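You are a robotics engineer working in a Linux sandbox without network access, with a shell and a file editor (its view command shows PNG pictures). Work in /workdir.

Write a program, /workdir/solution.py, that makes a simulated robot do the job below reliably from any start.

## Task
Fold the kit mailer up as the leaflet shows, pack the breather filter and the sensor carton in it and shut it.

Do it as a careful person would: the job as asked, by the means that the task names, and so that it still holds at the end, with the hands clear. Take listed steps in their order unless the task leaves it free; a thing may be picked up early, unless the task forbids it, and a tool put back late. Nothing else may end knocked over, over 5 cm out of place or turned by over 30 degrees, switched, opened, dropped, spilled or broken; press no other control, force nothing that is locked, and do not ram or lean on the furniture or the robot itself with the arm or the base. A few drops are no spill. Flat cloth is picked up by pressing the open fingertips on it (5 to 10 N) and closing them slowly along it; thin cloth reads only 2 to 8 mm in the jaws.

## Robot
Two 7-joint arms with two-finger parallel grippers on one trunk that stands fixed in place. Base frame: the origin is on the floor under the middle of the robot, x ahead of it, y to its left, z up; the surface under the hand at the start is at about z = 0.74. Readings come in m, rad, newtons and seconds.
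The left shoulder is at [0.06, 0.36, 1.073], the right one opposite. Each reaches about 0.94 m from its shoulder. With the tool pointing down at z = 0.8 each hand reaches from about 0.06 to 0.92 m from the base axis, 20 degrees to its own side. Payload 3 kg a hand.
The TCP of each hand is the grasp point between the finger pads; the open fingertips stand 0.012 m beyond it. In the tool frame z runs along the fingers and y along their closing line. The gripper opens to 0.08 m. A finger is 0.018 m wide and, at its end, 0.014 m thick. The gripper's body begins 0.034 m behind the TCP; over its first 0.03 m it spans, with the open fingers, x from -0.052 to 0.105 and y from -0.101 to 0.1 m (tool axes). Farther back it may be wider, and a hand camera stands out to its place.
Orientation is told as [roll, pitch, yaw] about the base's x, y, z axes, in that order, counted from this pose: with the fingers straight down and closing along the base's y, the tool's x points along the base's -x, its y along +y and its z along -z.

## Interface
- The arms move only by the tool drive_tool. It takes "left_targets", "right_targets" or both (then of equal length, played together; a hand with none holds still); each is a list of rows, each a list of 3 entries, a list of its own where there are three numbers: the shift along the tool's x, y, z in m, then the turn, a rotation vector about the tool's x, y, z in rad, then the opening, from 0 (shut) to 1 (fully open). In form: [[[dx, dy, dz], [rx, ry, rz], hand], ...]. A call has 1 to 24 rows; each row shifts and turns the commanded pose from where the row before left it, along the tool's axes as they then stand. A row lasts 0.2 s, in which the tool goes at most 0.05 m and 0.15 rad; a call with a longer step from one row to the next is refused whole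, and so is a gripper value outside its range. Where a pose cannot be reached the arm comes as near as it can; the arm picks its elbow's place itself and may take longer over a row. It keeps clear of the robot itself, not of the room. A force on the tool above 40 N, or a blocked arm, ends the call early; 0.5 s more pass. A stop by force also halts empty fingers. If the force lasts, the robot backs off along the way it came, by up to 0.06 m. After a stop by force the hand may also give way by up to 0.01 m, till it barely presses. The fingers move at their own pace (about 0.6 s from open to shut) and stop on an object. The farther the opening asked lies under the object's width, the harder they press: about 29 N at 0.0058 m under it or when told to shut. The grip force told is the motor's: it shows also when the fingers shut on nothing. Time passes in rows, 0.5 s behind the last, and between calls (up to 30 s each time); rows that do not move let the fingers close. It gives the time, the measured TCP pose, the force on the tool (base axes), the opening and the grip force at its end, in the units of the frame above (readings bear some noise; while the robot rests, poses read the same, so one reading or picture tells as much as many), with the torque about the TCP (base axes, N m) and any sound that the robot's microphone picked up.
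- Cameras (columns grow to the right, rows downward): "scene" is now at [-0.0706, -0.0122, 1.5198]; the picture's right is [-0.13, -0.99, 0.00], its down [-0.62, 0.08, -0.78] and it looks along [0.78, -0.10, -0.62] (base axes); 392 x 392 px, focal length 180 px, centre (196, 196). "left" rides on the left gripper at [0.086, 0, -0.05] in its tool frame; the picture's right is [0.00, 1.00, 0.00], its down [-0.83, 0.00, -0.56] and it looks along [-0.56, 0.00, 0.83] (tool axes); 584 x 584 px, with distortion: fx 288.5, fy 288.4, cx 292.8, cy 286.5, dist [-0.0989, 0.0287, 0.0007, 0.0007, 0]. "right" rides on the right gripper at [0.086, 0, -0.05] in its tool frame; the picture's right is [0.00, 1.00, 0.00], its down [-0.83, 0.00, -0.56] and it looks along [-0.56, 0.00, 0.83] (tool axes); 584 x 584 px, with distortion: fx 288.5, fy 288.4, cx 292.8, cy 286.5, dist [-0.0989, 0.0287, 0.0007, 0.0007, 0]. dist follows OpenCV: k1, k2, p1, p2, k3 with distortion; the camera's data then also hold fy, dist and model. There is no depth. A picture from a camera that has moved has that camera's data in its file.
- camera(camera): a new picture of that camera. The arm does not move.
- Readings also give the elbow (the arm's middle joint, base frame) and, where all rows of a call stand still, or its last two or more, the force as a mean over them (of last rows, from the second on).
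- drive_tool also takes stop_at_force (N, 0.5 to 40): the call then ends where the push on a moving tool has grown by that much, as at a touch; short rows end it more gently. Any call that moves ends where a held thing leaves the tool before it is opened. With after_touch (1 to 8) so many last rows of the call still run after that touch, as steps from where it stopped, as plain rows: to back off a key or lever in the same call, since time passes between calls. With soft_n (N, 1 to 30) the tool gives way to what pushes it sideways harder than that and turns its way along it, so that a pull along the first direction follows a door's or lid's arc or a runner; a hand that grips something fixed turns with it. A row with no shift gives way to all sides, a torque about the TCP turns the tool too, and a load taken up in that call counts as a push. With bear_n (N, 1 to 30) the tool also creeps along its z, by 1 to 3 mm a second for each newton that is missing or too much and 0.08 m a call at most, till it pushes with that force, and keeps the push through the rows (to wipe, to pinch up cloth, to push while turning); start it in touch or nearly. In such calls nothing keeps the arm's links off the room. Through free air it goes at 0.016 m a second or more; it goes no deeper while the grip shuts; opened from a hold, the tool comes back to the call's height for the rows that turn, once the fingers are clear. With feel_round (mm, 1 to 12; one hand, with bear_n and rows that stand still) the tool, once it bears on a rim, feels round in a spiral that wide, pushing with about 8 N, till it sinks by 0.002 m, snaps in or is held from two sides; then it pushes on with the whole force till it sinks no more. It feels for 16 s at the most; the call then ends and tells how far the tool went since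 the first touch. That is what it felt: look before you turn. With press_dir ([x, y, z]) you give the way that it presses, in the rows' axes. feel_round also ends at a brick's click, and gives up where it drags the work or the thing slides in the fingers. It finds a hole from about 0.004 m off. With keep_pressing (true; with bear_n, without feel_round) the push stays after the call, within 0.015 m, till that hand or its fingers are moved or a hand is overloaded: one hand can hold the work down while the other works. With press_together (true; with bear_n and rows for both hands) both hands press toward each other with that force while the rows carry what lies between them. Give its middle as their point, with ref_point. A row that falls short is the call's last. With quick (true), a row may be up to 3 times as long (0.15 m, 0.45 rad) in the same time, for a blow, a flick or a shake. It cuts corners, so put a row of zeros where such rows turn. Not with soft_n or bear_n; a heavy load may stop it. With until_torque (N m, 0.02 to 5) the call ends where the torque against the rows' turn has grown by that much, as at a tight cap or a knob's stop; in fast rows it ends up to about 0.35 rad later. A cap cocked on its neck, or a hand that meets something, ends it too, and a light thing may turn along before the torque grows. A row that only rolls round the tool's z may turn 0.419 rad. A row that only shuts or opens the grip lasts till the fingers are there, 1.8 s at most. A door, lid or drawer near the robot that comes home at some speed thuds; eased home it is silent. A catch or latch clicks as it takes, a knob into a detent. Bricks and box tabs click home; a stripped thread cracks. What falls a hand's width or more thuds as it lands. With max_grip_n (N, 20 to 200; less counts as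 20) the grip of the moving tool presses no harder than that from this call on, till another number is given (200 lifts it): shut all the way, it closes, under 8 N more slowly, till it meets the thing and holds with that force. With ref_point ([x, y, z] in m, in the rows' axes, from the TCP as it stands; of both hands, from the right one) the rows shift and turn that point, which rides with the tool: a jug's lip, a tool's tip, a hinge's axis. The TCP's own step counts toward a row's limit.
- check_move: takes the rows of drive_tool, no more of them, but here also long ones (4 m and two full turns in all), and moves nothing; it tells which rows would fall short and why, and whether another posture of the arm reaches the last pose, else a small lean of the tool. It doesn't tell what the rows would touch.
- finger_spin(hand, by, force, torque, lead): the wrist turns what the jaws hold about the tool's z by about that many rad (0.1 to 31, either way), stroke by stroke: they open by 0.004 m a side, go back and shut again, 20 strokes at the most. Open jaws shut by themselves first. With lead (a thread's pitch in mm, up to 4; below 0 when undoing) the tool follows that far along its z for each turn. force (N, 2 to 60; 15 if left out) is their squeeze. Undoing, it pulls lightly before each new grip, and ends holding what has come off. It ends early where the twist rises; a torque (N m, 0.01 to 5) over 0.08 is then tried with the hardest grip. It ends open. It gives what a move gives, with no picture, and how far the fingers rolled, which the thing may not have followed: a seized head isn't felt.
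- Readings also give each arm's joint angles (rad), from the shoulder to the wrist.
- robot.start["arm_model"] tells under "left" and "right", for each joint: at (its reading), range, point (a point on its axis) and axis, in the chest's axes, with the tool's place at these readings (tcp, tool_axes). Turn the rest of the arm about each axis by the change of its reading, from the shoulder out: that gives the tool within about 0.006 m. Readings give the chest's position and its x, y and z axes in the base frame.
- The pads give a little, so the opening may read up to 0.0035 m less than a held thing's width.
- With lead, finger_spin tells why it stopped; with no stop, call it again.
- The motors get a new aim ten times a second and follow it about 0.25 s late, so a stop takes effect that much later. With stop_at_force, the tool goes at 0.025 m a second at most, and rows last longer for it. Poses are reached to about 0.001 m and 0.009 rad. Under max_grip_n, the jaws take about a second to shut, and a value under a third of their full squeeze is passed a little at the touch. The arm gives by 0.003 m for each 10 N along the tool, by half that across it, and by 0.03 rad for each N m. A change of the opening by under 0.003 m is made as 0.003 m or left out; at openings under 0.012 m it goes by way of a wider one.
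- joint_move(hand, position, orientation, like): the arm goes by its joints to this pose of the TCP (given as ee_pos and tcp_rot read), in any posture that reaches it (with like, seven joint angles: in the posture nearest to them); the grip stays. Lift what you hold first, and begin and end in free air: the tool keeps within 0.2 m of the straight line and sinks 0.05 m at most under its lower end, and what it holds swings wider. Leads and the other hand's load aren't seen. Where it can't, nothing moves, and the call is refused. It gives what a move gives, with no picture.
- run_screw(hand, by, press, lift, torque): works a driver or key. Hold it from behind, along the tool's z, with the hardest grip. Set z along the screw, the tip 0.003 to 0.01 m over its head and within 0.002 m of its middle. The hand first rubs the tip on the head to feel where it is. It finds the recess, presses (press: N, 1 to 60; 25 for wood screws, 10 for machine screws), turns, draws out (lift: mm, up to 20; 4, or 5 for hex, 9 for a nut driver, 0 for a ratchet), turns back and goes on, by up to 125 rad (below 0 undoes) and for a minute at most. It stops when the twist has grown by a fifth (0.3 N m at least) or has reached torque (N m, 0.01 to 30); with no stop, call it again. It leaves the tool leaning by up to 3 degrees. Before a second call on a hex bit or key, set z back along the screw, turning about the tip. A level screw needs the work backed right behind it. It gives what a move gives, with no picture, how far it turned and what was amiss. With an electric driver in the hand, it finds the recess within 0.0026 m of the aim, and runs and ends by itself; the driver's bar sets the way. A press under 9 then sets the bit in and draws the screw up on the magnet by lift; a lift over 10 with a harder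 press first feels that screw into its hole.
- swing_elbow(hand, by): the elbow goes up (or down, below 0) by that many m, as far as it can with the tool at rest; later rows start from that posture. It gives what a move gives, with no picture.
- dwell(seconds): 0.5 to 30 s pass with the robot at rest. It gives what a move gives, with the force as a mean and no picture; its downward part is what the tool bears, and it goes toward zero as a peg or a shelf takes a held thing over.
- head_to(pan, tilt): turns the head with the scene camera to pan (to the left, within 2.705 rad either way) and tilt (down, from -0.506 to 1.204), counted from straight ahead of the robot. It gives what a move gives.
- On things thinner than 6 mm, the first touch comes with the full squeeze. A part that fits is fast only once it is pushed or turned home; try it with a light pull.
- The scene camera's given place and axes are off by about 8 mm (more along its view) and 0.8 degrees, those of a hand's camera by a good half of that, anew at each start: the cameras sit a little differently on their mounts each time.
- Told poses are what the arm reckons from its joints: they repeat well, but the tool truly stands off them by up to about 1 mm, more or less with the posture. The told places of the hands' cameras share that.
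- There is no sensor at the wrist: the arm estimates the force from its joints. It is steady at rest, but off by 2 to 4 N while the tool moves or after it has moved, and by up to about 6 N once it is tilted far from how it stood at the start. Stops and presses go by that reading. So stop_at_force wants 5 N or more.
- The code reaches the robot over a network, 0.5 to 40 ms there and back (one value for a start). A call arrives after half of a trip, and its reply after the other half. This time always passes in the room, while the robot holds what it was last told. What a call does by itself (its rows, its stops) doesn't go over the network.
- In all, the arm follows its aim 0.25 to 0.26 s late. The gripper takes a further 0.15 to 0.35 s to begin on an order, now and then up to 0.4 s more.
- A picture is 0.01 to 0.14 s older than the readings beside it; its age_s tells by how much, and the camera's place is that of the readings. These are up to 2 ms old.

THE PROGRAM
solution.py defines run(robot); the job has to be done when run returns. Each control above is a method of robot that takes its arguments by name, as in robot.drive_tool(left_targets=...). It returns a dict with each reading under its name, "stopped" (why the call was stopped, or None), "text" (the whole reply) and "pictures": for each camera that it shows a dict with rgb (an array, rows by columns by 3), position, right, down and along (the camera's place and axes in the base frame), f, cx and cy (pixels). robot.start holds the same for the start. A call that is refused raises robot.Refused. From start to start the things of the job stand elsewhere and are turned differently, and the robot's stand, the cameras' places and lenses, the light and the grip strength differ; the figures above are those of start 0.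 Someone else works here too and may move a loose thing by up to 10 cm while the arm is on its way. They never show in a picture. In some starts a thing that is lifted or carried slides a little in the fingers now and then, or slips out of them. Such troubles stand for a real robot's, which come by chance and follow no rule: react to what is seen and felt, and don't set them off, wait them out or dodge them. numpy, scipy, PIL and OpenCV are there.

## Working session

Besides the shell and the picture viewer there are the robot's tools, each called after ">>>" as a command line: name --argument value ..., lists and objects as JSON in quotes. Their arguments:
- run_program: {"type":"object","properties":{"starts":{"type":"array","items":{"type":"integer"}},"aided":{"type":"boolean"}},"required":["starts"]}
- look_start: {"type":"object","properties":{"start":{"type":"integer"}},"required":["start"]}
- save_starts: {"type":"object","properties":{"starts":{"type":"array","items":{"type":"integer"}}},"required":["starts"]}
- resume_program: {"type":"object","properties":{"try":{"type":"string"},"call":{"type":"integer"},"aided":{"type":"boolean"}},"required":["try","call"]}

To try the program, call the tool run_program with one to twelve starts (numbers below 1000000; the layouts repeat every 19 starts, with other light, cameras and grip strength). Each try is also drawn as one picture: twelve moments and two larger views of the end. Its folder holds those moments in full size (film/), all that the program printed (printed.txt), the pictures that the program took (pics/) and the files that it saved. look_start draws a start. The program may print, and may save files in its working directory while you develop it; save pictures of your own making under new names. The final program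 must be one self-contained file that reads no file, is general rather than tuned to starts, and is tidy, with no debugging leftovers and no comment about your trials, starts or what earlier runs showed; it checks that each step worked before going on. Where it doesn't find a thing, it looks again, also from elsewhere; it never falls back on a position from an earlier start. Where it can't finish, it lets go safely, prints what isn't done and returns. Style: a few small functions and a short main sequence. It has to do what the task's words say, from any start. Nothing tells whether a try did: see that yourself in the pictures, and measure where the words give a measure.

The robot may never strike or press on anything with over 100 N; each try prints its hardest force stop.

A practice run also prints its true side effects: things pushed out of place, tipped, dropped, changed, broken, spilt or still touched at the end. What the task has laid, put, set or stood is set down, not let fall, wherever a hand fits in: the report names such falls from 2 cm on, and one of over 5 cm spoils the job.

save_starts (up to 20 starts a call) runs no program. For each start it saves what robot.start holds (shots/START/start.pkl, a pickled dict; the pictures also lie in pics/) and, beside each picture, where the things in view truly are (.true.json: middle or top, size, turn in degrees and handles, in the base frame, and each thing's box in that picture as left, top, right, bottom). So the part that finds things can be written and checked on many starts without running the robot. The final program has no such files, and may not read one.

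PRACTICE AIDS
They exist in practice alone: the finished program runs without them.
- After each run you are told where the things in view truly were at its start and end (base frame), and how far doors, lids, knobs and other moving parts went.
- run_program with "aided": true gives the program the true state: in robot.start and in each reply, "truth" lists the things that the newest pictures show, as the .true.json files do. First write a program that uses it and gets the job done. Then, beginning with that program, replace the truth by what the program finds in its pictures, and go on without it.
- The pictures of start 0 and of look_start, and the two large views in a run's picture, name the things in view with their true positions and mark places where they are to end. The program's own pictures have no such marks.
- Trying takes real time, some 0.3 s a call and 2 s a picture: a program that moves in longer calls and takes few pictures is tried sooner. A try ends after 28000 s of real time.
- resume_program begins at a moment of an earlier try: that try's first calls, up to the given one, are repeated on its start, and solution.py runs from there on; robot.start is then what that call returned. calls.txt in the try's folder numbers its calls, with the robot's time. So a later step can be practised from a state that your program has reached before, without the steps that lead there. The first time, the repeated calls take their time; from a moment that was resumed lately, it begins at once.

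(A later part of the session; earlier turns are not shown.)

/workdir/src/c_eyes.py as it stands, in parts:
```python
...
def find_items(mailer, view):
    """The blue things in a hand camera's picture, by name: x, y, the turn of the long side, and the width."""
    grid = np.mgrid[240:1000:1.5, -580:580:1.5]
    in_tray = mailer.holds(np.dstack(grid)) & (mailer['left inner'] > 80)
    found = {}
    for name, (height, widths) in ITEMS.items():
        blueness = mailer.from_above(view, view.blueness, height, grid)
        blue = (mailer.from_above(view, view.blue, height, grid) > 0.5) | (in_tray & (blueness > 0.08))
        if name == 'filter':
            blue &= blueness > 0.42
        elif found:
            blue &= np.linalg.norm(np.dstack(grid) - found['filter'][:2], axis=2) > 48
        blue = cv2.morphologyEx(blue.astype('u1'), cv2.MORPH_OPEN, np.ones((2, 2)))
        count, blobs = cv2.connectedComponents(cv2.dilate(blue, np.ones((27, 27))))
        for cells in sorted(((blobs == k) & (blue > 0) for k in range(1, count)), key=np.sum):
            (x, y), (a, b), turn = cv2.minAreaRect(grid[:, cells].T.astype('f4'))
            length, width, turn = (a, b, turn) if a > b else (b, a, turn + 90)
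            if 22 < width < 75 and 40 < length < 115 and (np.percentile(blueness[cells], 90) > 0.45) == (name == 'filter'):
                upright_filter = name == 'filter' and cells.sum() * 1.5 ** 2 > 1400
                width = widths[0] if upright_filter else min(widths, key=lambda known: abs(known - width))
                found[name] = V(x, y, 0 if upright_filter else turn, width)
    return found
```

```bash
cd /workdir && cat src/a_geometry.py src/b_arms.py
```

```text
"""Fold the kit mailer, pack the filter and the carton in it and shut it.

Lengths are in mm and angles in degrees.  The steps are written in the mailer's own frame: its origin is
on the table under the middle of the floor panel, x leads toward the lid, y to the left and z up.
"""
import re

import cv2
import numpy as np
from scipy.optimize import least_squares
from scipy.spatial.transform import Rotation


class Failed(Exception):
    """A step did not work and could not be put right."""


# ---------------------------------------------------------------- geometry

def V(*numbers):
    return np.array(numbers, float)


def rot(axis, angle):
    return Rotation.from_euler(axis, angle, degrees=True).as_matrix()


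def sin(angle):
    return np.sin(np.radians(angle))


def cos(angle):
    return np.cos(np.radians(angle))


def bearing(x, y):
    return np.degrees(np.arctan2(y, x))


def blend(at, stations, *rows):
    """Each row's value between its stations."""
    return [np.interp(at, stations, row) for row in rows]


TABLE = 740.0
UP = V(0, 0, 1)
HANDS = ('left', 'right')
SIDE = {'left': 1, 'right': -1}
OTHER = {'left': 'right', 'right': 'left'}
DOWN = np.diag([-1.0, 1.0, -1.0])                           # fingers down, closing along y
ACROSS = {h: rot('z', -90 * SIDE[h]) @ DOWN for h in HANDS}  # fingers down, closing along x, camera outward
TIP = 12                                                    # the fingertips' reach beyond the TCP
FINGER = 14                                                 # a fingertip's thickness
CARD = 3
CREASE_X, EAR_Y, WALL_Y, WING_Y = 66.4, 105.0, 108.2, 97.0  # creases of the flat blank
LID_X, FLAP_X, END_X = 129.4, 259.0, 315.0


def blank_panels():
    """Each panel's parent, a point of its crease, the way it leads from there and its outline, lying flat."""
    def mirrored(*half):
        return list(half) + [(x, -y) for x, y in half[::-1]]

    panels = {
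        'floor': (None, None, None, mirrored((-CREASE_X, WALL_Y), (CREASE_X, WALL_Y))),
        'front': ('floor', (-CREASE_X, 0), (-1, 0), mirrored((-CREASE_X, EAR_Y), (-LID_X, EAR_Y))),
        'back': ('floor', (CREASE_X, 0), (1, 0), mirrored((CREASE_X, EAR_Y), (LID_X, EAR_Y))),
        'lid': ('back', (LID_X, 0), (1, 0), mirrored((LID_X, WING_Y), (FLAP_X, WING_Y))),
        'flap': ('lid', (FLAP_X, 0), (1, 0), mirrored((FLAP_X, 92), (296, 92), (310, 86), (END_X, 72))),
    }
    ear = [(68, EAR_Y), (68, 166), (111, 166), (125, 140), (127, EAR_Y)]
    for hand, s in SIDE.items():
        for name, parent, outline in (
                ('front ear', 'front', [(-x, y) for x, y in ear]),
                ('back ear', 'back', ear),
                ('outer', 'floor', [(-66, WALL_Y), (-66, 171.2), (66, 171.2), (66, WALL_Y)]),
                ('top', hand + ' outer', [(-66, 171.2), (-63, 178.2), (63, 178.2), (66, 171.2)]),
                ('inner', hand + ' top', [(-63, 178.2), (-60.5, 238), (60.5, 238), (63, 178.2)]),
                ('wing', 'lid', [(131, WING_Y), (137, 115), (157, 134), (185, 150), (233, 150), (251, WING_Y)])):
            panels[f'{hand} {name}'] = (parent, (0, s * outline[0][1]), (0, s), [(x, s * y) for x, y in outline])
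    return panels


PANELS = blank_panels()


def folded(panel, points, angles):
    """Where points of a panel, given on the flat blank, are when the creases stand at these angles."""
    points = np.array(points, float)
    while panel != 'floor':
        parent, crease, way, _ = PANELS[panel]
        if angles.get(panel):
            centre = V(*crease, CARD / 2)
            turn = Rotation.from_rotvec(V(way[1], -way[0], 0) * np.radians(angles[panel]))
            points = (points - centre) @ turn.as_matrix().T + centre
        panel = parent
    return points


def to_base(place, points):
    """From the frame of a mailer at place (x, y, turn) to the robot's base frame."""
    return np.asarray(points, float) @ rot('z', place[2]).T + V(place[0], place[1], TABLE)


def from_base(place, points):
    return (np.asarray(points, float) - V(place[0], place[1], TABLE)) @ rot('z', place[2])


def pose(point, axes, opening=None, at=(0, 0, TIP)):
    """The hand's pose with its own point `at` on `point`; with no opening given the fingers stay."""
    return V(*point) - axes @ V(*at), axes, opening


def shifted(old, by):
    return old[0] + V(*by), old[1], old[2]


def raised_to(height, old):
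    """The pose lifted, if need be, till fingers, body and camera are that high above the table."""
    point, axes, opening = old
    parts = (((0, 0, 3), (9, opening / 2 + FINGER, 9)), ((0, 0, -20), (10, opening / 2 + 26, 14)),
             ((0, 0, -73), (22, 102, 39)), ((90, 0, -68), (17, 13, 17)))
    lowest = point[2] + min(axes[2] @ centre - np.abs(axes[2]) @ size for centre, size in parts)
    return shifted(old, UP * max(0, height - lowest))


def arc(crease, way, radius, angle):
    """A point of a panel that has swung up from the table by that angle."""
    return V(*crease, CARD / 2) + radius * (V(*way, 0) * cos(angle) + UP * sin(angle))


# ---------------------------------------------------------------- arms

ELBOW_OUT = [-1.74, 0.85, 1.73, 2.41, -0.95, 1.15, -0.98]  # a posture that keeps the forearm off the lid


class Arms:
    """Moves the hands through poses given in the mailer's frame."""

    def __init__(self, robot):
        self.robot = robot
        self.reading = dict(robot.start)
        self.place = V(0, 0, 0)
        self.clicks = 0
        self.aim = {h: (*self.measured(h), min(self.width(h), 80)) for h in HANDS}

    def call(self, control, **arguments):
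        reply = getattr(self.robot, control)(**arguments)
        self.reading.update(reply)
        self.clicks += sum(line.count('click') for line in reply['text'].splitlines() if line.startswith('heard'))
        return reply

    def measured(self, hand):
        axes = Rotation.from_euler('xyz', self.reading[hand + '_tcp_rot']).as_matrix() @ DOWN
        return V(*self.reading[hand + '_ee_pos']) * 1e3, axes

    def width(self, hand):
        return self.reading[hand + '_gripper_width'] * 1e3

    def force(self, hand):
        return V(*self.reading[hand + '_wrist_force']) @ rot('z', self.place[2])

    def pose(self, hand):
        point, axes, opening = self.aim[hand]
        return from_base(self.place, point), rot('z', -self.place[2]) @ axes, opening

    def height(self, hand):
        """How high the fingertips really are above the table."""
        point, axes = self.measured(hand)
        return point[2] + TIP * axes[2, 2] - TABLE

    def settle(self, hand):
        """Count on from where the hand really is."""
        self.aim[hand] = (*self.measured(hand), self.aim[hand][2])

    def plan(self, paths, step, turn):
        """Rows for each hand, and for each row the number of the pose that it leads to."""
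        rows, leads_to = {h: [] for h in paths}, []
        for number, poses in enumerate(zip(*paths.values())):
            legs = {}
            for hand, (point, axes, opening) in zip(paths, poses):
                start, start_axes, held = self.aim[hand]
                self.aim[hand] = (point, axes, held if opening is None else opening)
                legs[hand] = (start_axes, point - start, Rotation.from_matrix(start_axes.T @ axes).as_rotvec())
            count = max(1, *(int(np.ceil(max(np.linalg.norm(shift) / step, np.degrees(np.linalg.norm(spin)) / turn) - 1e-6))
                             for _, shift, spin in legs.values()))
            for hand, (axes, shift, spin) in legs.items():
                for k in range(count):
                    now = axes @ Rotation.from_rotvec(spin * k / count).as_matrix()
                    rows[hand].append([(shift @ now / count / 1e3).tolist(), (spin / count).tolist(), self.aim[hand][2] / 80])
            leads_to += [number] * count
        return rows, leads_to

    def drive(self, paths, step, turn, **options):
        """Returns None, or the number of the pose on the way to which the robot stopped."""
        rows, leads_to = self.plan(paths, step, turn)
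        for first in range(0, len(leads_to), 24):
            reply = self.call('drive_tool', **{h + '_targets': rows[h][first:first + 24] for h in paths}, **options)
            if reply['stopped']:
                row = re.search(r'in row (\d+)', reply['text'])
                return leads_to[min(first + (int(row[1]) - 1 if row else 0), len(leads_to) - 1)]
        return None

    def in_base(self, path):
        return [(to_base(self.place, point), rot('z', self.place[2]) @ axes, opening)
                for point, axes, opening in (path if isinstance(path, list) else [path])]

    def move_both(self, paths, step=40, turn=7.5):
        """Lead the hands through their poses, at most `step` mm and `turn` degrees a row; go on after a stop."""
        paths = {hand: self.in_base(path) for hand, path in paths.items()}
        for _ in range(3):
            count = len(next(iter(paths.values())))
            stopped_at = self.drive(paths, step, turn)
            if stopped_at is None:
                if all(np.linalg.norm(self.measured(h)[0] - self.aim[h][0]) < 18 for h in paths):
                    return
                break
            paths = {h: paths[h][stopped_at:] if h in paths else [self.aim[h]] * (count - stopped_at) for h in HANDS}
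            for hand in HANDS:
                self.settle(hand)
        raise Failed('a hand did not get to its place')

    def move(self, hand, path, step=40, turn=7.5):
        self.move_both({hand: path}, step, turn)

    def attempt(self, hand, path, step=40, **options):
        """Like move, but a stop (a touch, or a thing that slips out) ends it; tells whether it went through."""
        if self.drive({hand: self.in_base(path)}, step, 7.5, **options) is None:
            return True
        self.settle(hand)
        return False

    def nudge(self, hand, by, step=15):
        self.move(hand, shifted(self.pose(hand), by), step)

    def grip(self, hand, opening, **options):
        self.attempt(hand, (*self.pose(hand)[:2], opening), **options)

    def pinch(self, hand, layers=1):
        """Shut the jaws and make sure that so many layers of card lie between them."""
        self.grip(hand, 0)
        if abs(self.width(hand) - layers * CARD) > 1.8:
            raise Failed('the jaws missed the card')

    def wait(self, seconds):
        self.call('dwell', seconds=seconds)

    def home(self, *hands):
        """Out to the side, with the elbow swung outward."""
        points = {hand: V(520, 400 * SIDE[hand], TABLE + 260) for hand in hands}
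        self.drive({hand: [(points[hand], self.aim[hand][1], None)] for hand in hands}, 45, 8)
        for hand in hands:
            self.call('joint_move', hand=hand, position=(points[hand] / 1e3).tolist(), like=ELBOW_OUT,
                      orientation=Rotation.from_matrix(ACROSS[hand] @ DOWN.T).as_euler('xyz').tolist())
            self.settle(hand)
```

```bash
cd /workdir && cat src/c_eyes.py
```

```text
# ---------------------------------------------------------------- pictures

class View:
    """A picture, its camera, and its pixels sorted by colour."""

    def __init__(self, camera, picture):
        self.camera = camera
        self.position = V(*picture['position']) * 1e3
        self.axes = np.array([picture['right'], picture['down'], picture['along']]).T
        self.focal = V(picture['f'], picture.get('fy', picture['f']))
        self.centre = V(picture['cx'], picture['cy']) - 0.5
        lens = np.vstack([np.c_[np.diag(self.focal), self.centre], UP])
        straight = cv2.undistort(picture['rgb'].astype('f4'), lens, V(*picture.get('dist', np.zeros(5))))
        smooth = cv2.GaussianBlur(straight, (0, 0), 0.6)
        self.redness = smooth[..., 0] - smooth[..., 1]
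        red, green, blue = np.log(smooth + 6).transpose(2, 0, 1)
        self.warmth = red - green
        self.blueness = blue - green - np.median((blue - green)[self.warmth <= np.percentile(self.warmth, 15)])
        self.card = np.float32((self.warmth - self.blueness > 0.15) & (self.warmth > -0.05))
        self.table = np.float32((self.warmth < -0.08) & (self.blueness < 0.16))
        self.blue = np.float32((self.blueness > 0.18) & (self.blueness - self.warmth > 0.4))

    def project(self, points, mount):
        """Pixels of points in the base frame; mount says how the camera sits off its told place and axes."""
        local = ((points - self.position) @ self.axes - mount[:3]) @ Rotation.from_rotvec(np.radians(mount[3:])).as_matrix()
        return np.clip(local[..., :2] / np.maximum(local[..., 2:], 1), -3, 3) * self.focal + self.centre


def sample(image, pixels):
    pixels = pixels.astype('f4')
    return cv2.remap(image, pixels[..., 0], pixels[..., 1], cv2.INTER_LINEAR)


def rim(outline):
    """Points along a panel's outline on both its faces, and the outline's direction at each."""
    points, ways = [], []
    for a, b in zip(np.array(outline, float), np.roll(outline, -1, 0)):
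        length = np.linalg.norm(b - a)
        count = max(1, round(length / 7))
        points += [a + (b - a) * (k + 0.5) / count for k in range(count)]
        ways += [V(*(b - a) / length, 0)] * count
    return np.array([[(x, y, z) for x, y in points] for z in (0, CARD)]), np.array(ways)


RIMS = {name: rim(panel[3]) for name, panel in PANELS.items()}
CORNERS = {name: np.array([(x, y, z) for x, y in panel[3] for z in (0, CARD)]) for name, panel in PANELS.items()}
PLACE = ('x', 'y', 'turn')
ITEMS = {'filter': (40, (48, 40)), 'carton': (28, (45, 28))}  # height; width as it stands, and fallen over


class Mailer(dict):
    """What is known of the mailer: its place, the angles of its creases, and how the cameras sit."""

    def __missing__(self, key):
        return 0

    def place(self):
        return V(*(self[key] for key in PLACE))

    def holds(self, spots):
        """Whether these x and y of the base frame lie over the floor panel."""
        return (np.abs((spots - self.place()[:2]) @ rot('z', self['turn'])[:2, :2]) < (CREASE_X - 4, WALL_Y - 10)).all(-1)

    def mount(self, camera):
        return V(*(self[camera, k] for k in range(6)))

    def pixels(self, view, panel, points):
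        return view.project(to_base(self.place(), folded(panel, points, self)), self.mount(view.camera))

    def silhouette(self, view, zoom=1):
        mask = np.zeros([zoom * size for size in view.card.shape], np.uint8)
        for panel in PANELS:
            corners = self.pixels(view, panel, CORNERS[panel]) * zoom
            cv2.fillConvexPoly(mask, cv2.convexHull((corners * 16).round().astype('i4')), 1, shift=4)
        return mask

    def edges(self, view, reach):
        """The outline's points that stand against the table, each with the pixel where the card ends."""
        mask, found = self.silhouette(view, 5), []
        offsets = np.arange(-reach - 3, reach + 3.1, 0.5)
        for panel, (faces, ways) in RIMS.items():
            pixels = self.pixels(view, panel, faces)
            normals = (self.pixels(view, panel, faces[0] + ways) - pixels[0]) @ [[0, 1], [-1, 0]]
            normals /= np.linalg.norm(normals, axis=1, keepdims=True) + 1e-9
            normals *= np.sign(((pixels.mean(0) - pixels.mean((0, 1))) * normals).sum(1))[:, None]
            outer = (pixels * normals).sum(2).argmax(0), np.arange(len(ways))
            lines = pixels[outer][:, None] + offsets[:, None] * normals[:, None]
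            drop = -np.diff(sample(view.redness, lines))
            ends = (sample(view.card, lines)[:, :-11] > 0.5) & (sample(view.table, lines)[:, 11:] > 0.5)
            score = drop[:, 5:-5] * ends
            best = score.argmax(1) + 5
            free = ~sample(mask, 5 * lines[:, offsets > 0]).any(1)
            for k in np.flatnonzero(free & (score.max(1) > 1)):
                near = slice(best[k] - 3, best[k] + 4)
                offset = np.average(offsets[near] + 0.25, weights=np.maximum(drop[k, near], 0))
                found.append((panel, faces[outer][k], normals[k], pixels[outer][k] + offset * normals[k]))
        groups = {panel: [edge[1:] for edge in found if edge[0] == panel] for panel in PANELS}
        return [(view, panel, *map(np.array, zip(*group))) for panel, group in groups.items() if group]

    def fit(self, views, spreads, reaches=(14, 7, 4, 3)):
        """Refine the figures named in spreads on the outline; returns how many of its points then agree."""
        keys, prior = list(spreads), V(*(self[key] for key in spreads))

        def misfit(values):
            self.update(zip(keys, values))
            gaps = [((self.pixels(view, panel, points) - seen) * normals).sum(1)
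                    for view, panel, points, normals, seen in edges]
            return np.concatenate(gaps + [(values - prior) / V(*spreads.values())])

        values = prior
        for reach in reaches:
            edges = [edge for view in views for edge in self.edges(view, reach if view.camera != 'scene' else max(2, reach // 3))]
            values = least_squares(misfit, values + 1e-3, loss='cauchy', f_scale=reach / 5, x_scale=V(*spreads.values()), max_nfev=12).x
            gaps = misfit(values)[:-len(keys)]
        return int((np.abs(gaps) < 1).sum())

    def overlap(self, views):
        """How much card, less table, the silhouette covers."""
        return sum(int(view.card[mask].sum()) - int(view.table[mask].sum())
                   for view in views for mask in [self.silhouette(view) > 0])

    def scan(self, views, key, span):
        """Change one figure, by up to span either way, if that plainly suits the pictures better."""
        now = self[key]
        self[key] = now + max(np.linspace(-span, span, 13),
                              key=lambda by: Mailer({**self, key: now + by}).overlap(views) - 60 * abs(by / span) ** 0.5)

    def locate(self, views, creases):
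        """Fit the place and these creases from several first guesses; returns how well the best fit agrees."""
        guesses = [Mailer(self)]
        for spans in ((12,), (30, 10), (90, 30, 10)):
            guesses.append(Mailer(self))
            for span in spans:
                for key in (*creases, *PLACE):
                    guesses[-1].scan(views, key, span / 3 if key == 'turn' else span)
        spreads = {'x': 15, 'y': 15, 'turn': 5, **dict.fromkeys(creases, 8)}
        scores = [guess.fit(views, spreads, (14, 7, 4, 3) if guess is guesses[0] else (6, 4, 3)) for guess in guesses]
        best = np.argmax([score + guess.overlap(views) / 10 for score, guess in zip(scores, guesses)])
        self.update(guesses[best])
        return scores[best]

    def from_above(self, view, colour, height, grid):
        """A colour class of the picture, laid on the plane at that height; grid holds x and y in the base frame."""
        return sample(colour, view.project(np.dstack([*grid, np.full(grid[0].shape, TABLE + height)]), self.mount(view.camera)))


def find_blank(mailer, view):
    """Lay the flat blank's shape, turned all ways, over the card that the scene camera sees."""
    cell = 4
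    grid = np.mgrid[-150:1250:cell, -750:750:cell]
    card = mailer.from_above(view, view.card, CARD, grid)
    best = (-np.inf,)
    for turn in range(-120, 240, 3):
        shape = np.zeros((171, 171), np.uint8)
        for panel in PANELS:
            outline = (CORNERS[panel] @ rot('z', turn).T)[::2, 1::-1] / cell + 85
            cv2.fillPoly(shape, [(outline * 16).astype('i4')], 1, shift=4)
        margin = cv2.dilate(shape, np.ones((11, 11))) - shape
        _, score, _, (column, row) = cv2.minMaxLoc(cv2.matchTemplate(card, (shape - 1.0 * margin).astype('f4'), cv2.TM_CCORR))
        best = max(best, (score / shape.sum(), *grid[:, row + 85, column + 85], turn))
    mailer.update(zip(PLACE, best[1:]))
    return best[0] > 0.6


def near_edge(mailer, views):
    """The x of the table's near edge: where, coming from the robot, the green begins."""
    grid = np.mgrid[100:520:1, -400:400:10]
    green = sum(mailer.from_above(view, view.table, 0, grid).mean(1) for view in views)
    return 100 + 20 + np.correlate(green, np.repeat([-1, 1], 20)).argmax()


def find_items(mailer, view):
    """The blue things in a hand camera's picture, by name: x, y, the turn of the long side, and the width."""
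    grid = np.mgrid[150:1050:1.5, -750:750:1.5]
    in_tray = mailer.holds(np.dstack(grid)) & (mailer['left inner'] > 80)
    found = {}
    for name, (height, widths) in ITEMS.items():
        blueness = mailer.from_above(view, view.blueness, height, grid)
        blue = (mailer.from_above(view, view.blue, height, grid) > 0.5) | (in_tray & (blueness > 0.08))
        if name == 'filter':
            blue &= blueness > 0.42
        elif found:
            blue &= np.linalg.norm(np.dstack(grid) - found['filter'][:2], axis=2) > 48
        blue = cv2.morphologyEx(blue.astype('u1'), cv2.MORPH_OPEN, np.ones((2, 2)))
        count, blobs = cv2.connectedComponents(cv2.dilate(blue, np.ones((27, 27))))
        for cells in sorted(((blobs == k) & (blue > 0) for k in range(1, count)), key=np.sum):
            (x, y), (a, b), turn = cv2.minAreaRect(grid[:, cells].T.astype('f4'))
            length, width, turn = (a, b, turn) if a > b else (b, a, turn + 90)
            if 22 < width < 75 and 40 < length < 115 and (np.percentile(blueness[cells], 90) > 0.45) == (name == 'filter'):
                upright_filter = name == 'filter' and cells.sum() * 1.5 ** 2 > 1400
                width = widths[0] if upright_filter else min(widths, key=lambda known: abs(known - width))
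                found[name] = V(x, y, 0 if upright_filter else turn, width)
    return found
```

```bash
cd /workdir && cat src/d_job.py src/f_main.py
```

```text
# ---------------------------------------------------------------- looking

BASE = V(0, 0, 0)


class Job:
    """The arms and all that has been seen."""

    def __init__(self, robot):
        self.arms = Arms(robot)
        self.mailer = Mailer()
        self.items = {}
        self.edge = None
        self.holder = None

    def view(self, camera):
        return View(camera, self.arms.call('camera', camera=camera)['pictures'][camera])

    def views_from(self, poses):
        """Bring these hands to rest at their poses and take their pictures."""
        self.arms.move_both({hand: [there, there] for hand, there in poses.items()})
        return [self.view(hand) for hand in poses]

    def look(self, *creases):
        """Measure the mailer's place and these creases with the free hands; later poses count from that place."""
        mailer, arms = self.mailer, self.arms
        hands = [hand for hand in HANDS if hand != self.holder]
        for x in (30, -40, 100):
            arms.place = V(*mailer.place()[:2], np.clip(mailer['turn'], -20, 20))
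            views = self.views_from({h: pose((x, 190 * SIDE[h], 380), ACROSS[h], 80) for h in hands}) + [self.view('scene')]
            seen = Mailer(mailer)
            if seen.locate(views, creases) > 100:
                mailer.update(seen)
                arms.place = mailer.place()
                return views
        raise Failed('the mailer cannot be made out')

    def expect(self, least, **angles):
        """Look at creases that should now stand at these angles, and fail if one stands under `least`."""
        self.mailer.update(angles)
        self.look(*angles)
        for crease in least:
            if self.mailer[crease] < least[crease]:
                raise Failed(f'the {crease} crease stands at {self.mailer[crease]:.0f} degrees')

    def look_at_item(self, name):
        """Find an item from straight above, searching the table if it is not where it was; returns the hand."""
        arms = self.arms
        arms.place = BASE
        spots = [(x, y) for y in (250, -250, 450, -450) for x in (650, 400)]
        if name in self.items:
            spots = [self.items[name][:2]] + sorted(spots, key=lambda spot: np.linalg.norm(spot - self.items[name][:2]))
        for _ in range(10):
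            if not spots:
                break
            x, y = spots.pop(0)
            hand = 'left' if y > 0 else 'right'
            if abs(arms.pose(OTHER[hand])[0][1] - y) < 300:
                arms.home(OTHER[hand])
            point = within_reach(hand, V(x, y - 86 * SIDE[hand], 290))
            view, = self.views_from({hand: pose(point, ACROSS[hand], 80)})
            seen = find_items(self.mailer, view).get(name)
            if seen is not None:
                self.items[name] = seen
                if np.linalg.norm(seen[:2] - (x, y)) < 35:
                    return hand
                spots.insert(0, seen[:2])
        raise Failed(f'the {name} cannot be found')


def from_shoulder(hand, point):
    return V(point[0] - 60, point[1] - 360 * SIDE[hand], 0)


def within_reach(hand, point):
    way = from_shoulder(hand, point)
    return point - way * max(0, 1 - 700 / np.linalg.norm(way))


def survey(job):
    """Find the blank, the table's edge and the items, and true up the cameras on the blank's outline."""
    arms, mailer = job.arms, job.mailer
    for pan, tilt in ((0, 0.85), (0.25, 0.7), (-0.25, 0.7), (0, 1.0)):
        arms.home(*HANDS)
        arms.call('head_to', pan=pan, tilt=tilt)
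        scene = job.view('scene')
        mailer.clear()
        if not find_blank(mailer, scene):
            continue
        x, y, _ = to_base(mailer.place(), (60, 0, 0))
        views = job.views_from({h: pose((x - 80, y + 160 * SIDE[h], 350), DOWN) for h in HANDS})
        views += job.views_from({h: pose((x + 20, y + 230 * SIDE[h], 350), ACROSS[h]) for h in HANDS})
        spreads = {'x': 20, 'y': 20, 'turn': 5}
        mailer.fit(views + [scene], spreads, (24, 12))
        for camera in HANDS + ('scene',):
            spreads.update({(camera, k): 6 if k < 3 else 0.6 for k in range(6)})
        mailer.fit(views + [scene], spreads)
        if all(Mailer(mailer).fit([view], {'x': 0.1}, (3,)) > 60 for view in views + [scene]):
            job.edge = near_edge(mailer, views[2:])
            for view in views:
                job.items.update(find_items(mailer, view))
            return
    raise Failed('the blank cannot be made out')


# ---------------------------------------------------------------- carrying the items

GRIP_HEIGHT = 17.5


def holds(arms, hand, width):
    return arms.reading[hand + '_gripper_force'] > 3 and abs(arms.width(hand) - width) < 5


def pick_up(job, name, hand):
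    """Grip an item lightly by its sides; returns the hand's axes that will hold it square to the robot."""
    arms, s = job.arms, SIDE[hand]
    x, y, turn, width = job.items[name]
    level = rot('z', s * ((s * turn + 130) % 180 - 130))
    way = from_shoulder(hand, (x, y))
    lean = rot('y', -np.clip((np.linalg.norm(way) - 720) / 5, 0, 18) * np.sign(way @ level[:, 0]))
    axes = level @ lean @ DOWN
    view, = job.views_from({hand: pose((x, y, 95), axes, 80)})
    seen = find_items(job.mailer, view).get(name)
    if seen is None or np.linalg.norm(seen[:2] - (x, y)) > 20:
        raise Failed(f'the {name} has been moved')
    grip = pose((x, y, GRIP_HEIGHT + CARD * job.mailer.holds(V(x, y))), axes, width + 26)
    if not arms.attempt(hand, grip, 10, stop_at_force=10):
        raise Failed(f'the fingers met something at the {name}')
    arms.grip(hand, width - 3, max_grip_n=20)
    if not holds(arms, hand, width):
        raise Failed(f'the fingers missed the {name}')
    return lean @ DOWN


def set_down(job, name, hand, way, down):
    """Carry the held item along the way, lower it to its pose and let go of it."""
    arms, width = job.arms, job.items[name][3]
    arrived = arms.attempt(hand, way + [shifted(down, 9 * UP)], 25) and arms.attempt(hand, down, 1.5)
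    job.items[name][:2] = arms.measured(hand)[0][:2]
    held = holds(arms, hand, width)
    if held and not arrived:
        arms.attempt(hand, shifted(arms.pose(hand), (GRIP_HEIGHT - arms.height(hand)) * UP), 5, stop_at_force=6)
    arms.grip(hand, width + 14, max_grip_n=200)
    arms.nudge(hand, (120 - arms.height(hand)) * UP, 30)
    if not (arrived and held):
        raise Failed(f'the {name} did not get to its place')


def stand_aside(job, name):
    """Stand an item out of the way of the blank and the hands, carrying it low."""
    hand = job.look_at_item(name)
    axes = pick_up(job, name, hand)
    spot = V(590, 430 * SIDE[hand])
    if any(np.linalg.norm(seen[:2] - spot) < 130 for other, seen in job.items.items() if other != name):
        spot = V(460, 480 * SIDE[hand])
    down = pose((*spot, GRIP_HEIGHT), axes)
    set_down(job, name, hand, [shifted(job.arms.pose(hand), 14 * UP), shifted(down, 14 * UP)], down)
    job.arms.nudge(hand, 150 * UP, 40)


def pack(job, name):
    """Set an item on the mailer's floor, the filter to the left and the carton to the right."""
    arms, mailer = job.arms, job.mailer
    hand = job.look_at_item(name)
    axes = pick_up(job, name, hand)
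    arms.place = mailer.place()
    start, y = arms.pose(hand), {'filter': 44, 'carton': -42}[name]
    way = [shifted(start, 75 * UP)]
    if abs(start[0][1]) > 290:
        beside = pose((-10, 290 * SIDE[hand], GRIP_HEIGHT + 14), axes)
        way = [shifted(start, 14 * UP), beside, pose((-10, 200 * SIDE[hand], 98), axes)]
    way += [pose((-10, y, 98), axes), pose((0, y, 88), axes)]
    set_down(job, name, hand, way, pose((0, y, GRIP_HEIGHT + CARD), axes))
    arms.move(hand, pose((-40, 290 * SIDE[hand], 150), DOWN))
    for view in job.look('lid'):
        seen = find_items(mailer, view).get(name) if view.camera == hand else None
        if seen is not None and np.linalg.norm(from_base(mailer.place(), (*seen[:2], TABLE)) - (0, y, 0)) < 25:
            return
    raise Failed(f'the {name} is not seen in the mailer')


# ---------------------------------------------------------------- the job

STEPS = (
    ('find the blank', survey),
    ('stand the carton aside', stand_aside, 'carton'),
    ('stand the filter aside', stand_aside, 'filter'),
    ('raise the front wall', raise_front),
    ('lay the blank square', lay_square),
    ('raise the back wall', raise_back),
    ('fold the left ears', fold_ears, 'left'),
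    ('fold the right ears', fold_ears, 'right'),
    ('lock the right side wall', lock_side, 'right', 2),
    ('lock the left side wall', lock_side, 'left', 4),
    ('let go of the tray', put_down),
    ('pack the carton', pack, 'carton'),
    ('pack the filter', pack, 'filter'),
    ('fold the left wing', fold_wing, 'left'),
    ('fold the right wing', fold_wing, 'right'),
    ('fold the flap', crease_flap),
    ('shut the lid', shut_lid),
)


def withdraw(job):
    """Let go of everything and take both hands out of the way."""
    arms = job.arms
    job.holder = None
    for hand in HANDS:
        arms.settle(hand)
        if arms.reading[hand + '_gripper_force'] > 3:
            arms.grip(hand, min(80, arms.width(hand) + 20), max_grip_n=200)
        if arms.height(hand) < 270:
            start = arms.pose(hand)
            back = shifted(start, -70 * start[1][:, 2])
            arms.attempt(hand, [back, shifted(back, (0, 30 * SIDE[hand], max(0, 280 - back[0][2])))], 25)
    arms.home(*HANDS)


def perform(job, name, step, *arguments):
    """Do a step, starting it afresh when it fails; tells whether it is done."""
    for attempt in range(4):
        try:
            if attempt and job.edge:
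                job.look(*(crease for crease in PANELS if crease in job.mailer))
            step(job, *arguments)
            return True
        except (Failed, job.arms.robot.Refused) as trouble:
            print(f'{name}: {trouble}')
            withdraw(job)
    return False


def run(robot):
    job = Job(robot)
    for number, step in enumerate(STEPS):
        if not perform(job, *step):
            print('Not done:', ', '.join(name for name, *_ in STEPS[number:]))
            return
    withdraw(job)
    print('The mailer is folded, packed and shut.')
```

```bash
cd /workdir && cat src/e_folding.py
```

```text
# ---------------------------------------------------------------- the front and back walls

def press_on(arms, hand, point, axes, force, sideways=0):
    """Bring the open fingertips down on flat card till they bear on it with that force."""
    on_card = CARD - min((axes @ V(x, y, 0))[2] for x in (-9, 9) for y in (-54, 54))
    arms.move(hand, [pose((*point, 90), axes, 80), pose((*point, on_card + 18), axes)])
    arms.move(hand, pose((*point, on_card + 3), axes), 5)
    free = arms.force(hand)
    arms.move(hand, pose((*point, on_card - 1.5), axes), 0.5)
    for _ in range(3):
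        arms.nudge(hand, np.clip((arms.force(hand) - free - V(sideways, 0, force)) * 0.34, -5, 5), 3)


def far_edge(crease, way, radius, axes):
    """Poses for the side of the shut fingertips at a panel's far edge: `gap` off it, and `depth` below it."""
    def at(angle, gap, depth):
        point = arc(crease, way, radius(angle), angle) + gap * V(*way, 0) - (depth + CARD / 2) * UP
        return pose(point, axes, 0, (*(-np.round(way @ axes[:2, :2]) * (9, FINGER)), TIP))

    return at


def prise_up(arms, hand, edge, top, push):
    """Press the fingertip against the edge of flat card, just over the table, and swing it up by that edge."""
    arms.move(hand, [edge(0, 7, -height) for height in (80, 15, 3.5)])
    before = arms.height(hand)
    arms.move(hand, edge(0, 7, 1.2), 0.4)
    hover = 3.5 - (before - arms.height(hand)) + 0.7
    arms.move(hand, [edge(0, 7, -hover), edge(0, -push, -hover)], 1.2)
    arms.move(hand, edge(0, -push, -4.5), 1.5)
    arms.move(hand, [edge(angle, -push, 1.5) for angle in np.linspace(0, top, 21)[2:]])


def against(point, normal, axes):
    """The shut fingertips against the face of card whose middle plane has this point and this normal."""
    return pose(point + normal * (CARD / 2 + np.abs(normal @ axes[:, :2]) @ (9, FINGER)), axes, 0)


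def facing(mailer):
    """The hand that suits the front wall as the blank is turned, and the half of the wall that it takes."""
    hand = 'right' if mailer['turn'] > 0 else 'left'
    return hand, SIDE[hand] if cos(mailer['turn']) > 0 else -SIDE[hand]


def raise_front(job):
    """Stand the front wall up, bending it far over so that it stays up."""
    def on_face(angle):
        radius, lean = blend(angle, (56, 90), (60, 48), (5, 22))
        point = arc(crease, (-1, 0), radius, angle) - CARD / 2 * V(sin(angle), 0, cos(angle))
        return pose(point, rot('x', -lean * s) @ upright, 0, (0, s * FINGER, TIP))

    arms = job.arms
    job.look('front')
    hand, s = facing(job.mailer)
    other, crease = OTHER[hand], (-CREASE_X, 40 * s)
    upright, leaning = rot('z', -90 * s) @ DOWN, rot('z', -30 * s) @ rot('y', 35) @ DOWN
    arms.home(other, hand)
    arms.move_both({hand: pose((-150, 110 * s, 200), upright, 0), other: pose((50, -70 * s, 150), leaning, 80)})
    press_on(arms, other, (26, -8 * s), leaning, 24, 4)
    prise_up(arms, hand, far_edge(crease, (-1, 0), lambda angle: LID_X - CREASE_X, on_face(0)[1]), 56, 7)
    arms.move(hand, [on_face(a) for a in (*range(70, 151, 5), 153, 156)], 5)
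    arms.wait(2)
    arms.move(hand, [on_face(a) for a in range(150, 60, -10)], 8)
    arms.nudge(hand, (-20, 40 * s, 90), 30)
    arms.nudge(other, (20, -20 * s, 120), 30)
    arms.home(other, hand)
    job.expect({'front': 65}, front=85)


def pull_back_up(arms, mailer):
    """Prise the lid up a little, take its flap between the jaws and swing the back wall up by it."""
    def scooping(angle, gap=0):
        lean, opening = blend(angle, (12, 34), (18, 25), (60, 24))
        point = arc((LID_X - 3, -20), (1, 0), END_X - LID_X, angle) + (gap, 0, 0)
        return pose(point, rot('y', lean) @ ACROSS['left'], opening, (0, opening / 2, TIP - 16))

    def pinching(back):
        lid, flap = blend(back, (5, 20, 110), (25, 25, 22), (35, 25, -22))
        point = folded('flap', (END_X - 8, -20, CARD / 2), {'back': back, 'lid': lid, 'flap': flap}) - (3, 0, 0)
        return pose(point, rot('y', 90 - back - lid - flap) @ ACROSS['left'], at=(0, 0, 0))

    rest = mailer['back'] + mailer['lid']
    if rest < 8:
        edge = far_edge((LID_X, -50), (1, 0), lambda angle: END_X - LID_X, rot('y', -4) @ ACROSS['left'])
        prise_up(arms, 'left', edge, 38, 7)
        arms.move('left', [edge(28, -4, 1.5), edge(20, -2, 1.5), edge(18, 14, -20)], 15)
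        rest = 10
    arms.move('left', [shifted(scooping(rest, 12), 50 * UP), scooping(rest, 12)], 15)
    arms.move('left', [scooping(a, -2) for a in np.linspace(rest, 34, 14)], 5)
    arms.pinch('left')
    arms.move('left', [pinching(a) for a in (*range(10, 111, 5), *range(100, 59, -10))], 20)
    arms.grip('left', 30)
    arms.nudge('left', 60 * UP, 30)


def raise_back(job):
    """Stand the back wall up with the lid on it, bending it far over so that it stays up."""
    def on_face(angle, reach):
        axes = rot('y', np.interp(angle, (45, 100), (12, 30))) @ DOWN
        return against(arc((CREASE_X, -20), (1, 0), reach, angle), V(sin(angle), 0, -cos(angle)), axes)

    arms, mailer, leaning = job.arms, job.mailer, rot('x', 15) @ ACROSS['right']
    arms.home(*HANDS)
    arms.move_both({'left': pose((250, 40, 280), ACROSS['left'], 0), 'right': pose((0, -192, 150), leaning, 80)})
    press_on(arms, 'right', (0, -192), leaning, 24)
    if mailer['back'] < 40:
        pull_back_up(arms, mailer)
    arms.move('left', [on_face(65, 300), on_face(47, 275), on_face(43, 222)])
    arms.move('left', [on_face(a, 215) for a in range(50, 121, 5)], 22)
    arms.move('left', [on_face(120, 180), on_face(121, 150), on_face(122, 120), on_face(124, 90), on_face(126, 64)], 20)
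    arms.move('left', [on_face(a, 49) for a in range(130, 151, 5)], 5)
    arms.move('left', on_face(166, 49), 1)
    arms.wait(2)
    arms.move('left', [on_face(a, 52) for a in (145, 135, 125)], 10)
    arms.move('left', [on_face(122, 120), *(on_face(a, 235) for a in range(120, 74, -10)), on_face(72, 300)], 30)
    arms.home('left')
    arms.nudge('right', 110 * UP)
    arms.home('right')
    mailer.update({f'{hand} {end} ear': -10 for hand in HANDS for end in ('front', 'back')})
    job.expect({'back': 75}, back=90, lid=16, front=80, flap=0)


# ---------------------------------------------------------------- holding the mailer

def take_hold(job, hand, way, grip):
    """Pinch upright card and bear down on it; then the other hand lets go."""
    arms = job.arms
    arms.move(hand, way)
    arms.move(hand, (*grip[:2], 20), 3)
    arms.pinch(hand)
    arms.nudge(hand, -7 * UP, 1.5)
    if job.holder:
        let_go(job)
    job.holder = hand


def aside(arms, hand):
    """The hand's pose moved up and out to its own side, not too near its shoulder."""
    point, axes, opening = arms.pose(hand)
    x, y, z = to_base(arms.place, point)
    return from_base(arms.place, (max(x + 20, 430), y + 130 * SIDE[hand], z + 40)), axes, opening


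def let_go(job):
    arms, hand = job.arms, job.holder
    arms.nudge(hand, 7 * UP, 2)
    arms.grip(hand, 34)
    job.holder = None
    arms.nudge(hand, 60 * UP)
    arms.move(hand, aside(arms, hand))


def pinch_front(job, hand, s):
    """Hold the mailer by that half of its front wall."""
    if job.holder != hand:
        axes = rot('x', -15 * s) @ rot('z', -90 * s) @ DOWN
        way = [pose(point, axes, 60) for point in ((-76, 230 * s, 150), (-76, 60 * s, 100), (-76, 60 * s, 43))]
        take_hold(job, hand, way, pose((-CREASE_X, 60 * s, 43), axes))
        job.mailer['front'] = 90


def slide_to(job, goal):
    """Slide the held mailer to that place."""
    arms, hand, start = job.arms, job.holder, job.mailer.place()
    arms.nudge(hand, 9 * UP, 2)
    point, axes, _ = arms.pose(hand)
    arms.move(hand, [(from_base(start, to_base(place, point)), rot('z', place[2] - start[2]) @ axes, None)
                     for place in np.linspace(start, goal, 7)], 14, 3.5)
    job.mailer.update(zip(PLACE, goal))
    arms.place = goal
    arms.nudge(hand, -9 * UP, 1.5)


def lay_square(job):
    """Bring the blank square to the robot, and so near that the lid's far edge is in reach."""
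    x = np.clip(430, job.edge + 76, job.edge + 105)
    goal = V(x, np.interp(x, (350, 446), (20, 90)), 0)
    pinch_front(job, *facing(job.mailer))
    slide_to(job, goal)
    put_down(job)
    if (np.abs(job.mailer.place() - goal) > (12, 25, 6)).any():
        raise Failed('the blank did not get to its place')


def hold_front(job, hand):
    """Hold the mailer by its front wall, and bring it to where both hands work well."""
    if job.holder != hand:
        pinch_front(job, hand, SIDE[hand])
        goal = V(min(520, job.edge + 255), 15, 0)
        if (np.abs(job.mailer.place() - goal) > (20, 20, 5)).any():
            slide_to(job, goal)
        job.look('back', 'lid')


def hold_flap(job, hand):
    """Hold the mailer by the flap of its upright lid."""
    s = SIDE[hand]
    axes = rot('x', -18 * s) @ ACROSS[hand]
    if job.holder != hand:
        point = folded('flap', (FLAP_X + 22, 60 * s, CARD / 2), job.mailer)
        way = [pose(point + by, axes, 70) for by in ((-30, 170 * s, 70), (0, 25 * s, 70), (0, 0, 0))]
        job.mailer.update(lid=90 - job.mailer['back'], flap=0)
        take_hold(job, hand, way, pose(folded('flap', (FLAP_X + 22, 60 * s, CARD / 2), job.mailer), axes))


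# ---------------------------------------------------------------- ears and wings

SWING_ANGLES = (-10, 25, 45, 65, 90, 130, 160)
EAR_RADIUS, EAR_HEIGHT = (48, 48, 46, 44, 44, 44, 44), (22, 26, 26, 26, 29, 34, 34)
SWINGS = {  # at those angles: the crease's x and y; the fingertips' radius and height; the hand's turn and leans
    'front ear': ([-CREASE_X] * 7, [EAR_Y] * 7, EAR_RADIUS, EAR_HEIGHT, [90] * 7, [15] * 7, [0] * 7),
    'back ear': ([CREASE_X] * 7, [EAR_Y] * 7, EAR_RADIUS, EAR_HEIGHT,
                 (0, 0, 45, 90, 90, 90, 90), (30, 30, 30, 20, 15, 8, 8), (0, 0, 12, 22, 22, 15, 15)),
    'wing': ([68.5] * 7, [WING_Y] * 7, [40] * 7, [150] * 7,
             (0, 0, 30, 70, 90, 90, 90), (20, 20, 20, 20, 15, 10, 10), (0, 0, 5, 15, 20, 15, 15)),
}


def pushing(hand, part, angle):
    """The shut fingertips on the outer face of an upright ear or wing that stands at this angle."""
    s = SIDE[hand]
    x, y, radius, height, turn, outward, backward = blend(angle, SWING_ANGLES, *SWINGS[part])
    along, normal = V(-np.sign(x) * sin(angle), s * cos(angle), 0), V(np.sign(x) * cos(angle), s * sin(angle), 0)
    axes = rot('x', -s * outward) @ rot('y', -backward) @ rot('z', s * turn) @ ACROSS[hand]
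    return against(V(x, s * y, height) + radius * along, normal, axes)


def stand_by(arms, hand, axes):
    arms.move(hand, pose((-30, 270 * SIDE[hand], 140), axes, 0))


def fold_ears(job, hand):
    """Swing this side's ears in, bending them far over so that they stay square."""
    arms = job.arms
    hold_front(job, OTHER[hand])
    for part in ('front ear', 'back ear'):
        if job.mailer[f'{hand} {part}'] < 70:
            start = shifted(pushing(hand, part, -30), (25 if part == 'back ear' else -8, 0, 0))
            stand_by(arms, hand, start[1])
            arms.move(hand, [shifted(start, (0, 50 * SIDE[hand], 75)), start])
            arms.move(hand, [pushing(hand, part, a) for a in np.arange(-30, 167, 7)], 9)
            arms.wait(1)
            arms.move(hand, [pushing(hand, part, a) for a in np.linspace(166, 70, 6)], 15)
            arms.nudge(hand, 50 * UP)
    stand_by(arms, hand, DOWN)
    ears = [f'{hand} front ear', f'{hand} back ear']
    job.expect(dict.fromkeys(ears, 70), back=80, lid=job.mailer['lid'], **dict.fromkeys(ears, 90))


def fold_wing(job, hand):
    """Swing a wing of the lid in, bending it far over so that it stays square."""
    arms, s, wing = job.arms, SIDE[hand], f'{hand} wing'
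    hold_flap(job, OTHER[hand])
    start = pushing(hand, 'wing', -25)
    arms.move(hand, [shifted(start, (-40, 130 * s, 30)), shifted(start, (0, 60 * s, 20)), start])
    arms.move(hand, [pushing(hand, 'wing', a) for a in np.arange(-17, 173, 7)], 9)
    arms.wait(1)
    for a in (150, 130, 110, 100, 90, 80, 70, 100, 80):
        arms.move(hand, pushing(hand, 'wing', a), 8)
    arms.nudge(hand, (-20, 120 * s, 40), 40)
    job.mailer[wing] = 89


# ---------------------------------------------------------------- the side walls

def true_up_back(job, hand):
    """Pinch a folded back ear, pull the back wall upright by it, and lean the hand to bend the lid back."""
    def at(angle, lean, opening=0, lift=0):
        point = arc((CREASE_X, EAR_Y * SIDE[hand]), (1, 0), 32, angle) + 45 * V(-sin(angle), 0, cos(angle))
        return pose(point + lift * UP, rot('y', lean) @ DOWN, opening)

    arms, now = job.arms, job.mailer['back']
    way = [at(now, -8, 44, lift) for lift in (75, 45, 0)]
    arms.move(hand, [shifted(way[0], (-30, 40 * SIDE[hand], 0))] + way[1:], 25)
    arms.pinch(hand)
    arms.move(hand, at(90, -4), 3, 3)
    if job.mailer['lid'] > 3:
        arms.attempt(hand, [at(90, lean, 0, -3) for lean in range(0, 23, 2)])
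    arms.move(hand, [at(90, 8, 0, -3), at(90, -6, 0, -7)], 3, 3)
    arms.wait(1)
    arms.move(hand, at(90, -6, 0, -2), 3)
    arms.grip(hand, 30)
    arms.nudge(hand, (-20, 0, 70))
    stand_by(arms, hand, DOWN)
    job.expect({}, back=88, lid=1)


def roll_side(arms, hand, x):
    """Catch a side wall's edge while the other hand lifts the mailer, swing it up and roll it over the ears."""
    def radius(angle):
        return 132.8 - np.interp(angle, (0, 22, 47, 75, 100), (0, 1.2, 3, 5, 6.5))

    def catching(angle, gap):
        lean, depth = blend(angle, (8, 24, 80), (0, 18, 18), (10, 12, 15))
        return raised_to(2.5, far_edge(crease, (0, s), radius, rot('x', -lean * s) @ DOWN)(angle, gap, depth))

    def on_inner(outer, top, inner, lean, opening):
        angles = {f'{hand} outer': outer, f'{hand} top': top, f'{hand} inner': inner}
        point = folded(f'{hand} inner', (x, 222.2 * s, 0), angles)
        return pose(point, rot('x', -lean * s) @ DOWN, opening, (0, -s * (opening / 2 + FINGER), TIP))

    def inner_pad(y, height, opening):
        return pose((x, s * y, height), DOWN, opening, (0, -s * opening / 2, TIP))

    s = SIDE[hand]
    crease = (x, s * WALL_Y)
    holding = arms.pose(OTHER[hand])
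    arms.move(hand, [shifted(catching(0, 12), 60 * UP), shifted(catching(0, 12), 12 * UP)])
    arms.move_both({hand: catching(0, 12), OTHER[hand]: shifted(holding, 23 * UP)}, 3)
    arms.move(hand, catching(0, -4), 2)
    arms.move_both({hand: catching(7, -5), OTHER[hand]: holding}, 3)
    arms.move(hand, [catching(a, -6) for a in range(12, 81, 4)], 10)
    arms.move(hand, [on_inner(78, 17, 15, 10, 0), on_inner(86, 19, 17, 0, 0)], 8)
    arms.move(hand, on_inner(86, 19, 17, 0, 56), 5)
    arms.move(hand, [on_inner(91, a, a, 0, 56) for a in (24, 30, 35, 40, 44.5)], 8)
    arms.move(hand, [inner_pad(68, 55, 56), inner_pad(66, 30, 56)], 6)
    arms.move(hand, [inner_pad(111 - opening, 26, opening) for opening in (48, 40, 32, 24, 16)], 1.5)


def seat_tabs(arms, hand, x, clicks):
    """Squeeze the rolled wall flat, rock the hand to work its tabs down till they click, and press on its top."""
    def at(height, opening, lean=0, twist=0):
        axes = rot('x', lean * s) @ rot('y', twist) @ DOWN
        return pose((x, 104.7 * s, height + 9), axes, opening, (0, 0, TIP - 9))

    s = SIDE[hand]
    for twist in (0, 0, 3, -3, 3, -3, 0, 4, -4):
        arms.move(hand, [at(25, 0, -3), at(29, 0, -3)], 0.6)
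        if abs(arms.width(hand) - 3 * CARD) < 2:
            arms.move(hand, [at(25, 0, 0, twist), at(23, 0, 8)], 1, 1.5)
            arms.grip(hand, 16)
        if arms.clicks >= clicks:
            arms.move(hand, [at(25, 26), at(14, 26)], 1)
            arms.move(hand, at(24, 40), 3)
            arms.nudge(hand, 70 * UP)
            return
    raise Failed(f'the {hand} tabs do not click')


def lock_side(job, hand, clicks):
    """Raise, roll and lock a side wall; so many tabs have then clicked in all."""
    arms, mailer = job.arms, job.mailer
    hold_front(job, OTHER[hand])
    stand_by(arms, hand, DOWN)
    for _ in range(3):
        if mailer['back'] < 83 or mailer['back'] + mailer['lid'] > 94:
            true_up_back(job, hand)
    roll_side(arms, hand, -35)
    seat_tabs(arms, hand, -35, clicks)
    stand_by(arms, hand, DOWN)
    mailer.update({'back': 90, f'{hand} outer': 90, f'{hand} top': 90, f'{hand} inner': 90})
    job.look('lid')


def put_down(job):
    """Let go of the mailer and look at it with both hands."""
    if job.holder:
        let_go(job)
    job.arms.home(*HANDS)
    job.look('lid')


# ---------------------------------------------------------------- the lid

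def crease_flap(job):
    """Pinch the flap and bend it forward by turning the hand."""
    def at(lid, flap, press):
        angles = {'back': 90, 'lid': lid, 'flap': flap}
        point = folded('flap', (FLAP_X + 22, 60, CARD / 2), angles) - press * V(-sin(lid), 0, cos(lid))
        return pose(point, rot('y', -lid - flap) @ rot('x', -18) @ ACROSS['left'])

    arms = job.arms
    hold_flap(job, 'left')
    arms.move('left', [at(-20 * part, 82 * part, 7 - 3 * part) for part in np.linspace(0, 1, 11)], 10, 4.5)
    arms.wait(1)
    arms.move('left', [at(*stop) for stop in ((-15, 68, 3), (-10, 54, 2), (-6, 42, 0))], 10, 4.5)
    arms.grip('left', 30)
    job.holder = None
    arms.nudge('left', -50 * arms.pose('left')[1][:, 2], 25)
    arms.move('left', pose((-40, 230, 280), ACROSS['left']))
    job.expect({'flap': 25, 'left wing': 84, 'right wing': 84}, lid=-6, flap=42, **{'left wing': 89, 'right wing': 89})


def straddling(lid, flap, on_flap, on_lid, gap=0):
    """One fingertip on the flap and one on the lid, each that far from the crease between them."""
    angles = {'back': 90, 'lid': lid, 'flap': flap}
    front, rear = folded('flap', (FLAP_X + on_flap, 0, 0), angles), folded('lid', (FLAP_X - on_lid, 0, -gap), angles)
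    lean = bearing(rear[0] - front[0], front[2] - rear[2])
    return pose((front + rear) / 2, rot('y', lean) @ ACROSS['left'], np.linalg.norm(rear - front))


def shut_lid(job):
    """Fold the flap under, swing the lid down with it, let the flap in behind the front wall and press home."""
    def on_flap_tip(flap):
        point = folded('flap', (END_X, 0, 0), {'back': 90, 'lid': lid, 'flap': flap})
        return pose(point, rot('y', -lid) @ ACROSS['left'], 54, (0, -37, TIP))

    def on_lid(angle, lean, opening, lift=0):
        point = folded('lid', (FLAP_X - 58, 0, 0), {'back': 90, 'lid': angle}) + lift * UP
        return pose(point, rot('y', lean) @ ACROSS['left'], opening, (0, opening / 2, TIP))

    arms, mailer = job.arms, job.mailer
    lid, flap = mailer['back'] + mailer['lid'] - 90, mailer['flap']
    arms.move('left', [shifted(on_flap_tip(flap), height * UP) for height in (50, 10)])
    arms.move('left', [on_flap_tip(a) for a in np.linspace(flap, 90, 6)], 4)
    folding = ((100, 46, 12, 3), (110, 45, 22, 1.5), (120, 43, 33), (128, 42, 42))
    arms.move('left', [straddling(lid, *stop) for stop in folding], 4, 4.5)
    arms.move('left', [straddling(a, 128, 42, 42) for a in np.linspace(lid, 68, 17)[1:]], 8, 3.5)
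    letting_in = ((69, 120, 36, 45), (71, 112, 29, 49), (73, 104, 21, 54), (74, 92, 12, 58))
    arms.move('left', [straddling(*stop) for stop in letting_in] + [on_lid(74, 10, 72), on_lid(74, 18, 72)], 4, 3.5)
    arms.move('left', [on_lid(78, 14, 60), on_lid(84, 8, 52), on_lid(90, 0, 48)], 3, 3.5)
    arms.move('left', on_lid(90, 0, 48, -6), 1)
    arms.move('left', on_lid(90, 0, 48, 15), 3)
    arms.nudge('left', 100 * UP)
    mailer['flap'] = 90
    job.expect({'lid': 86}, lid=90)
```

```bash
cd /workdir && ls runs | tail -5 && python3 - <<'E'
import re
p='src/c_eyes.py'; s=open(p).read()
s=s.replace("grid = np.mgrid[150:1050:1.5, -750:750:1.5]","grid = np.mgrid[240:1000:1.5, -580:580:1.5]")
open(p,'w').write(s)
E
./mk2 from=090_start0:12 v=wing,flap,lid
```

```text
086_start0
087_start0
088_start0
089_start0
090_start0
resume at call 312
```

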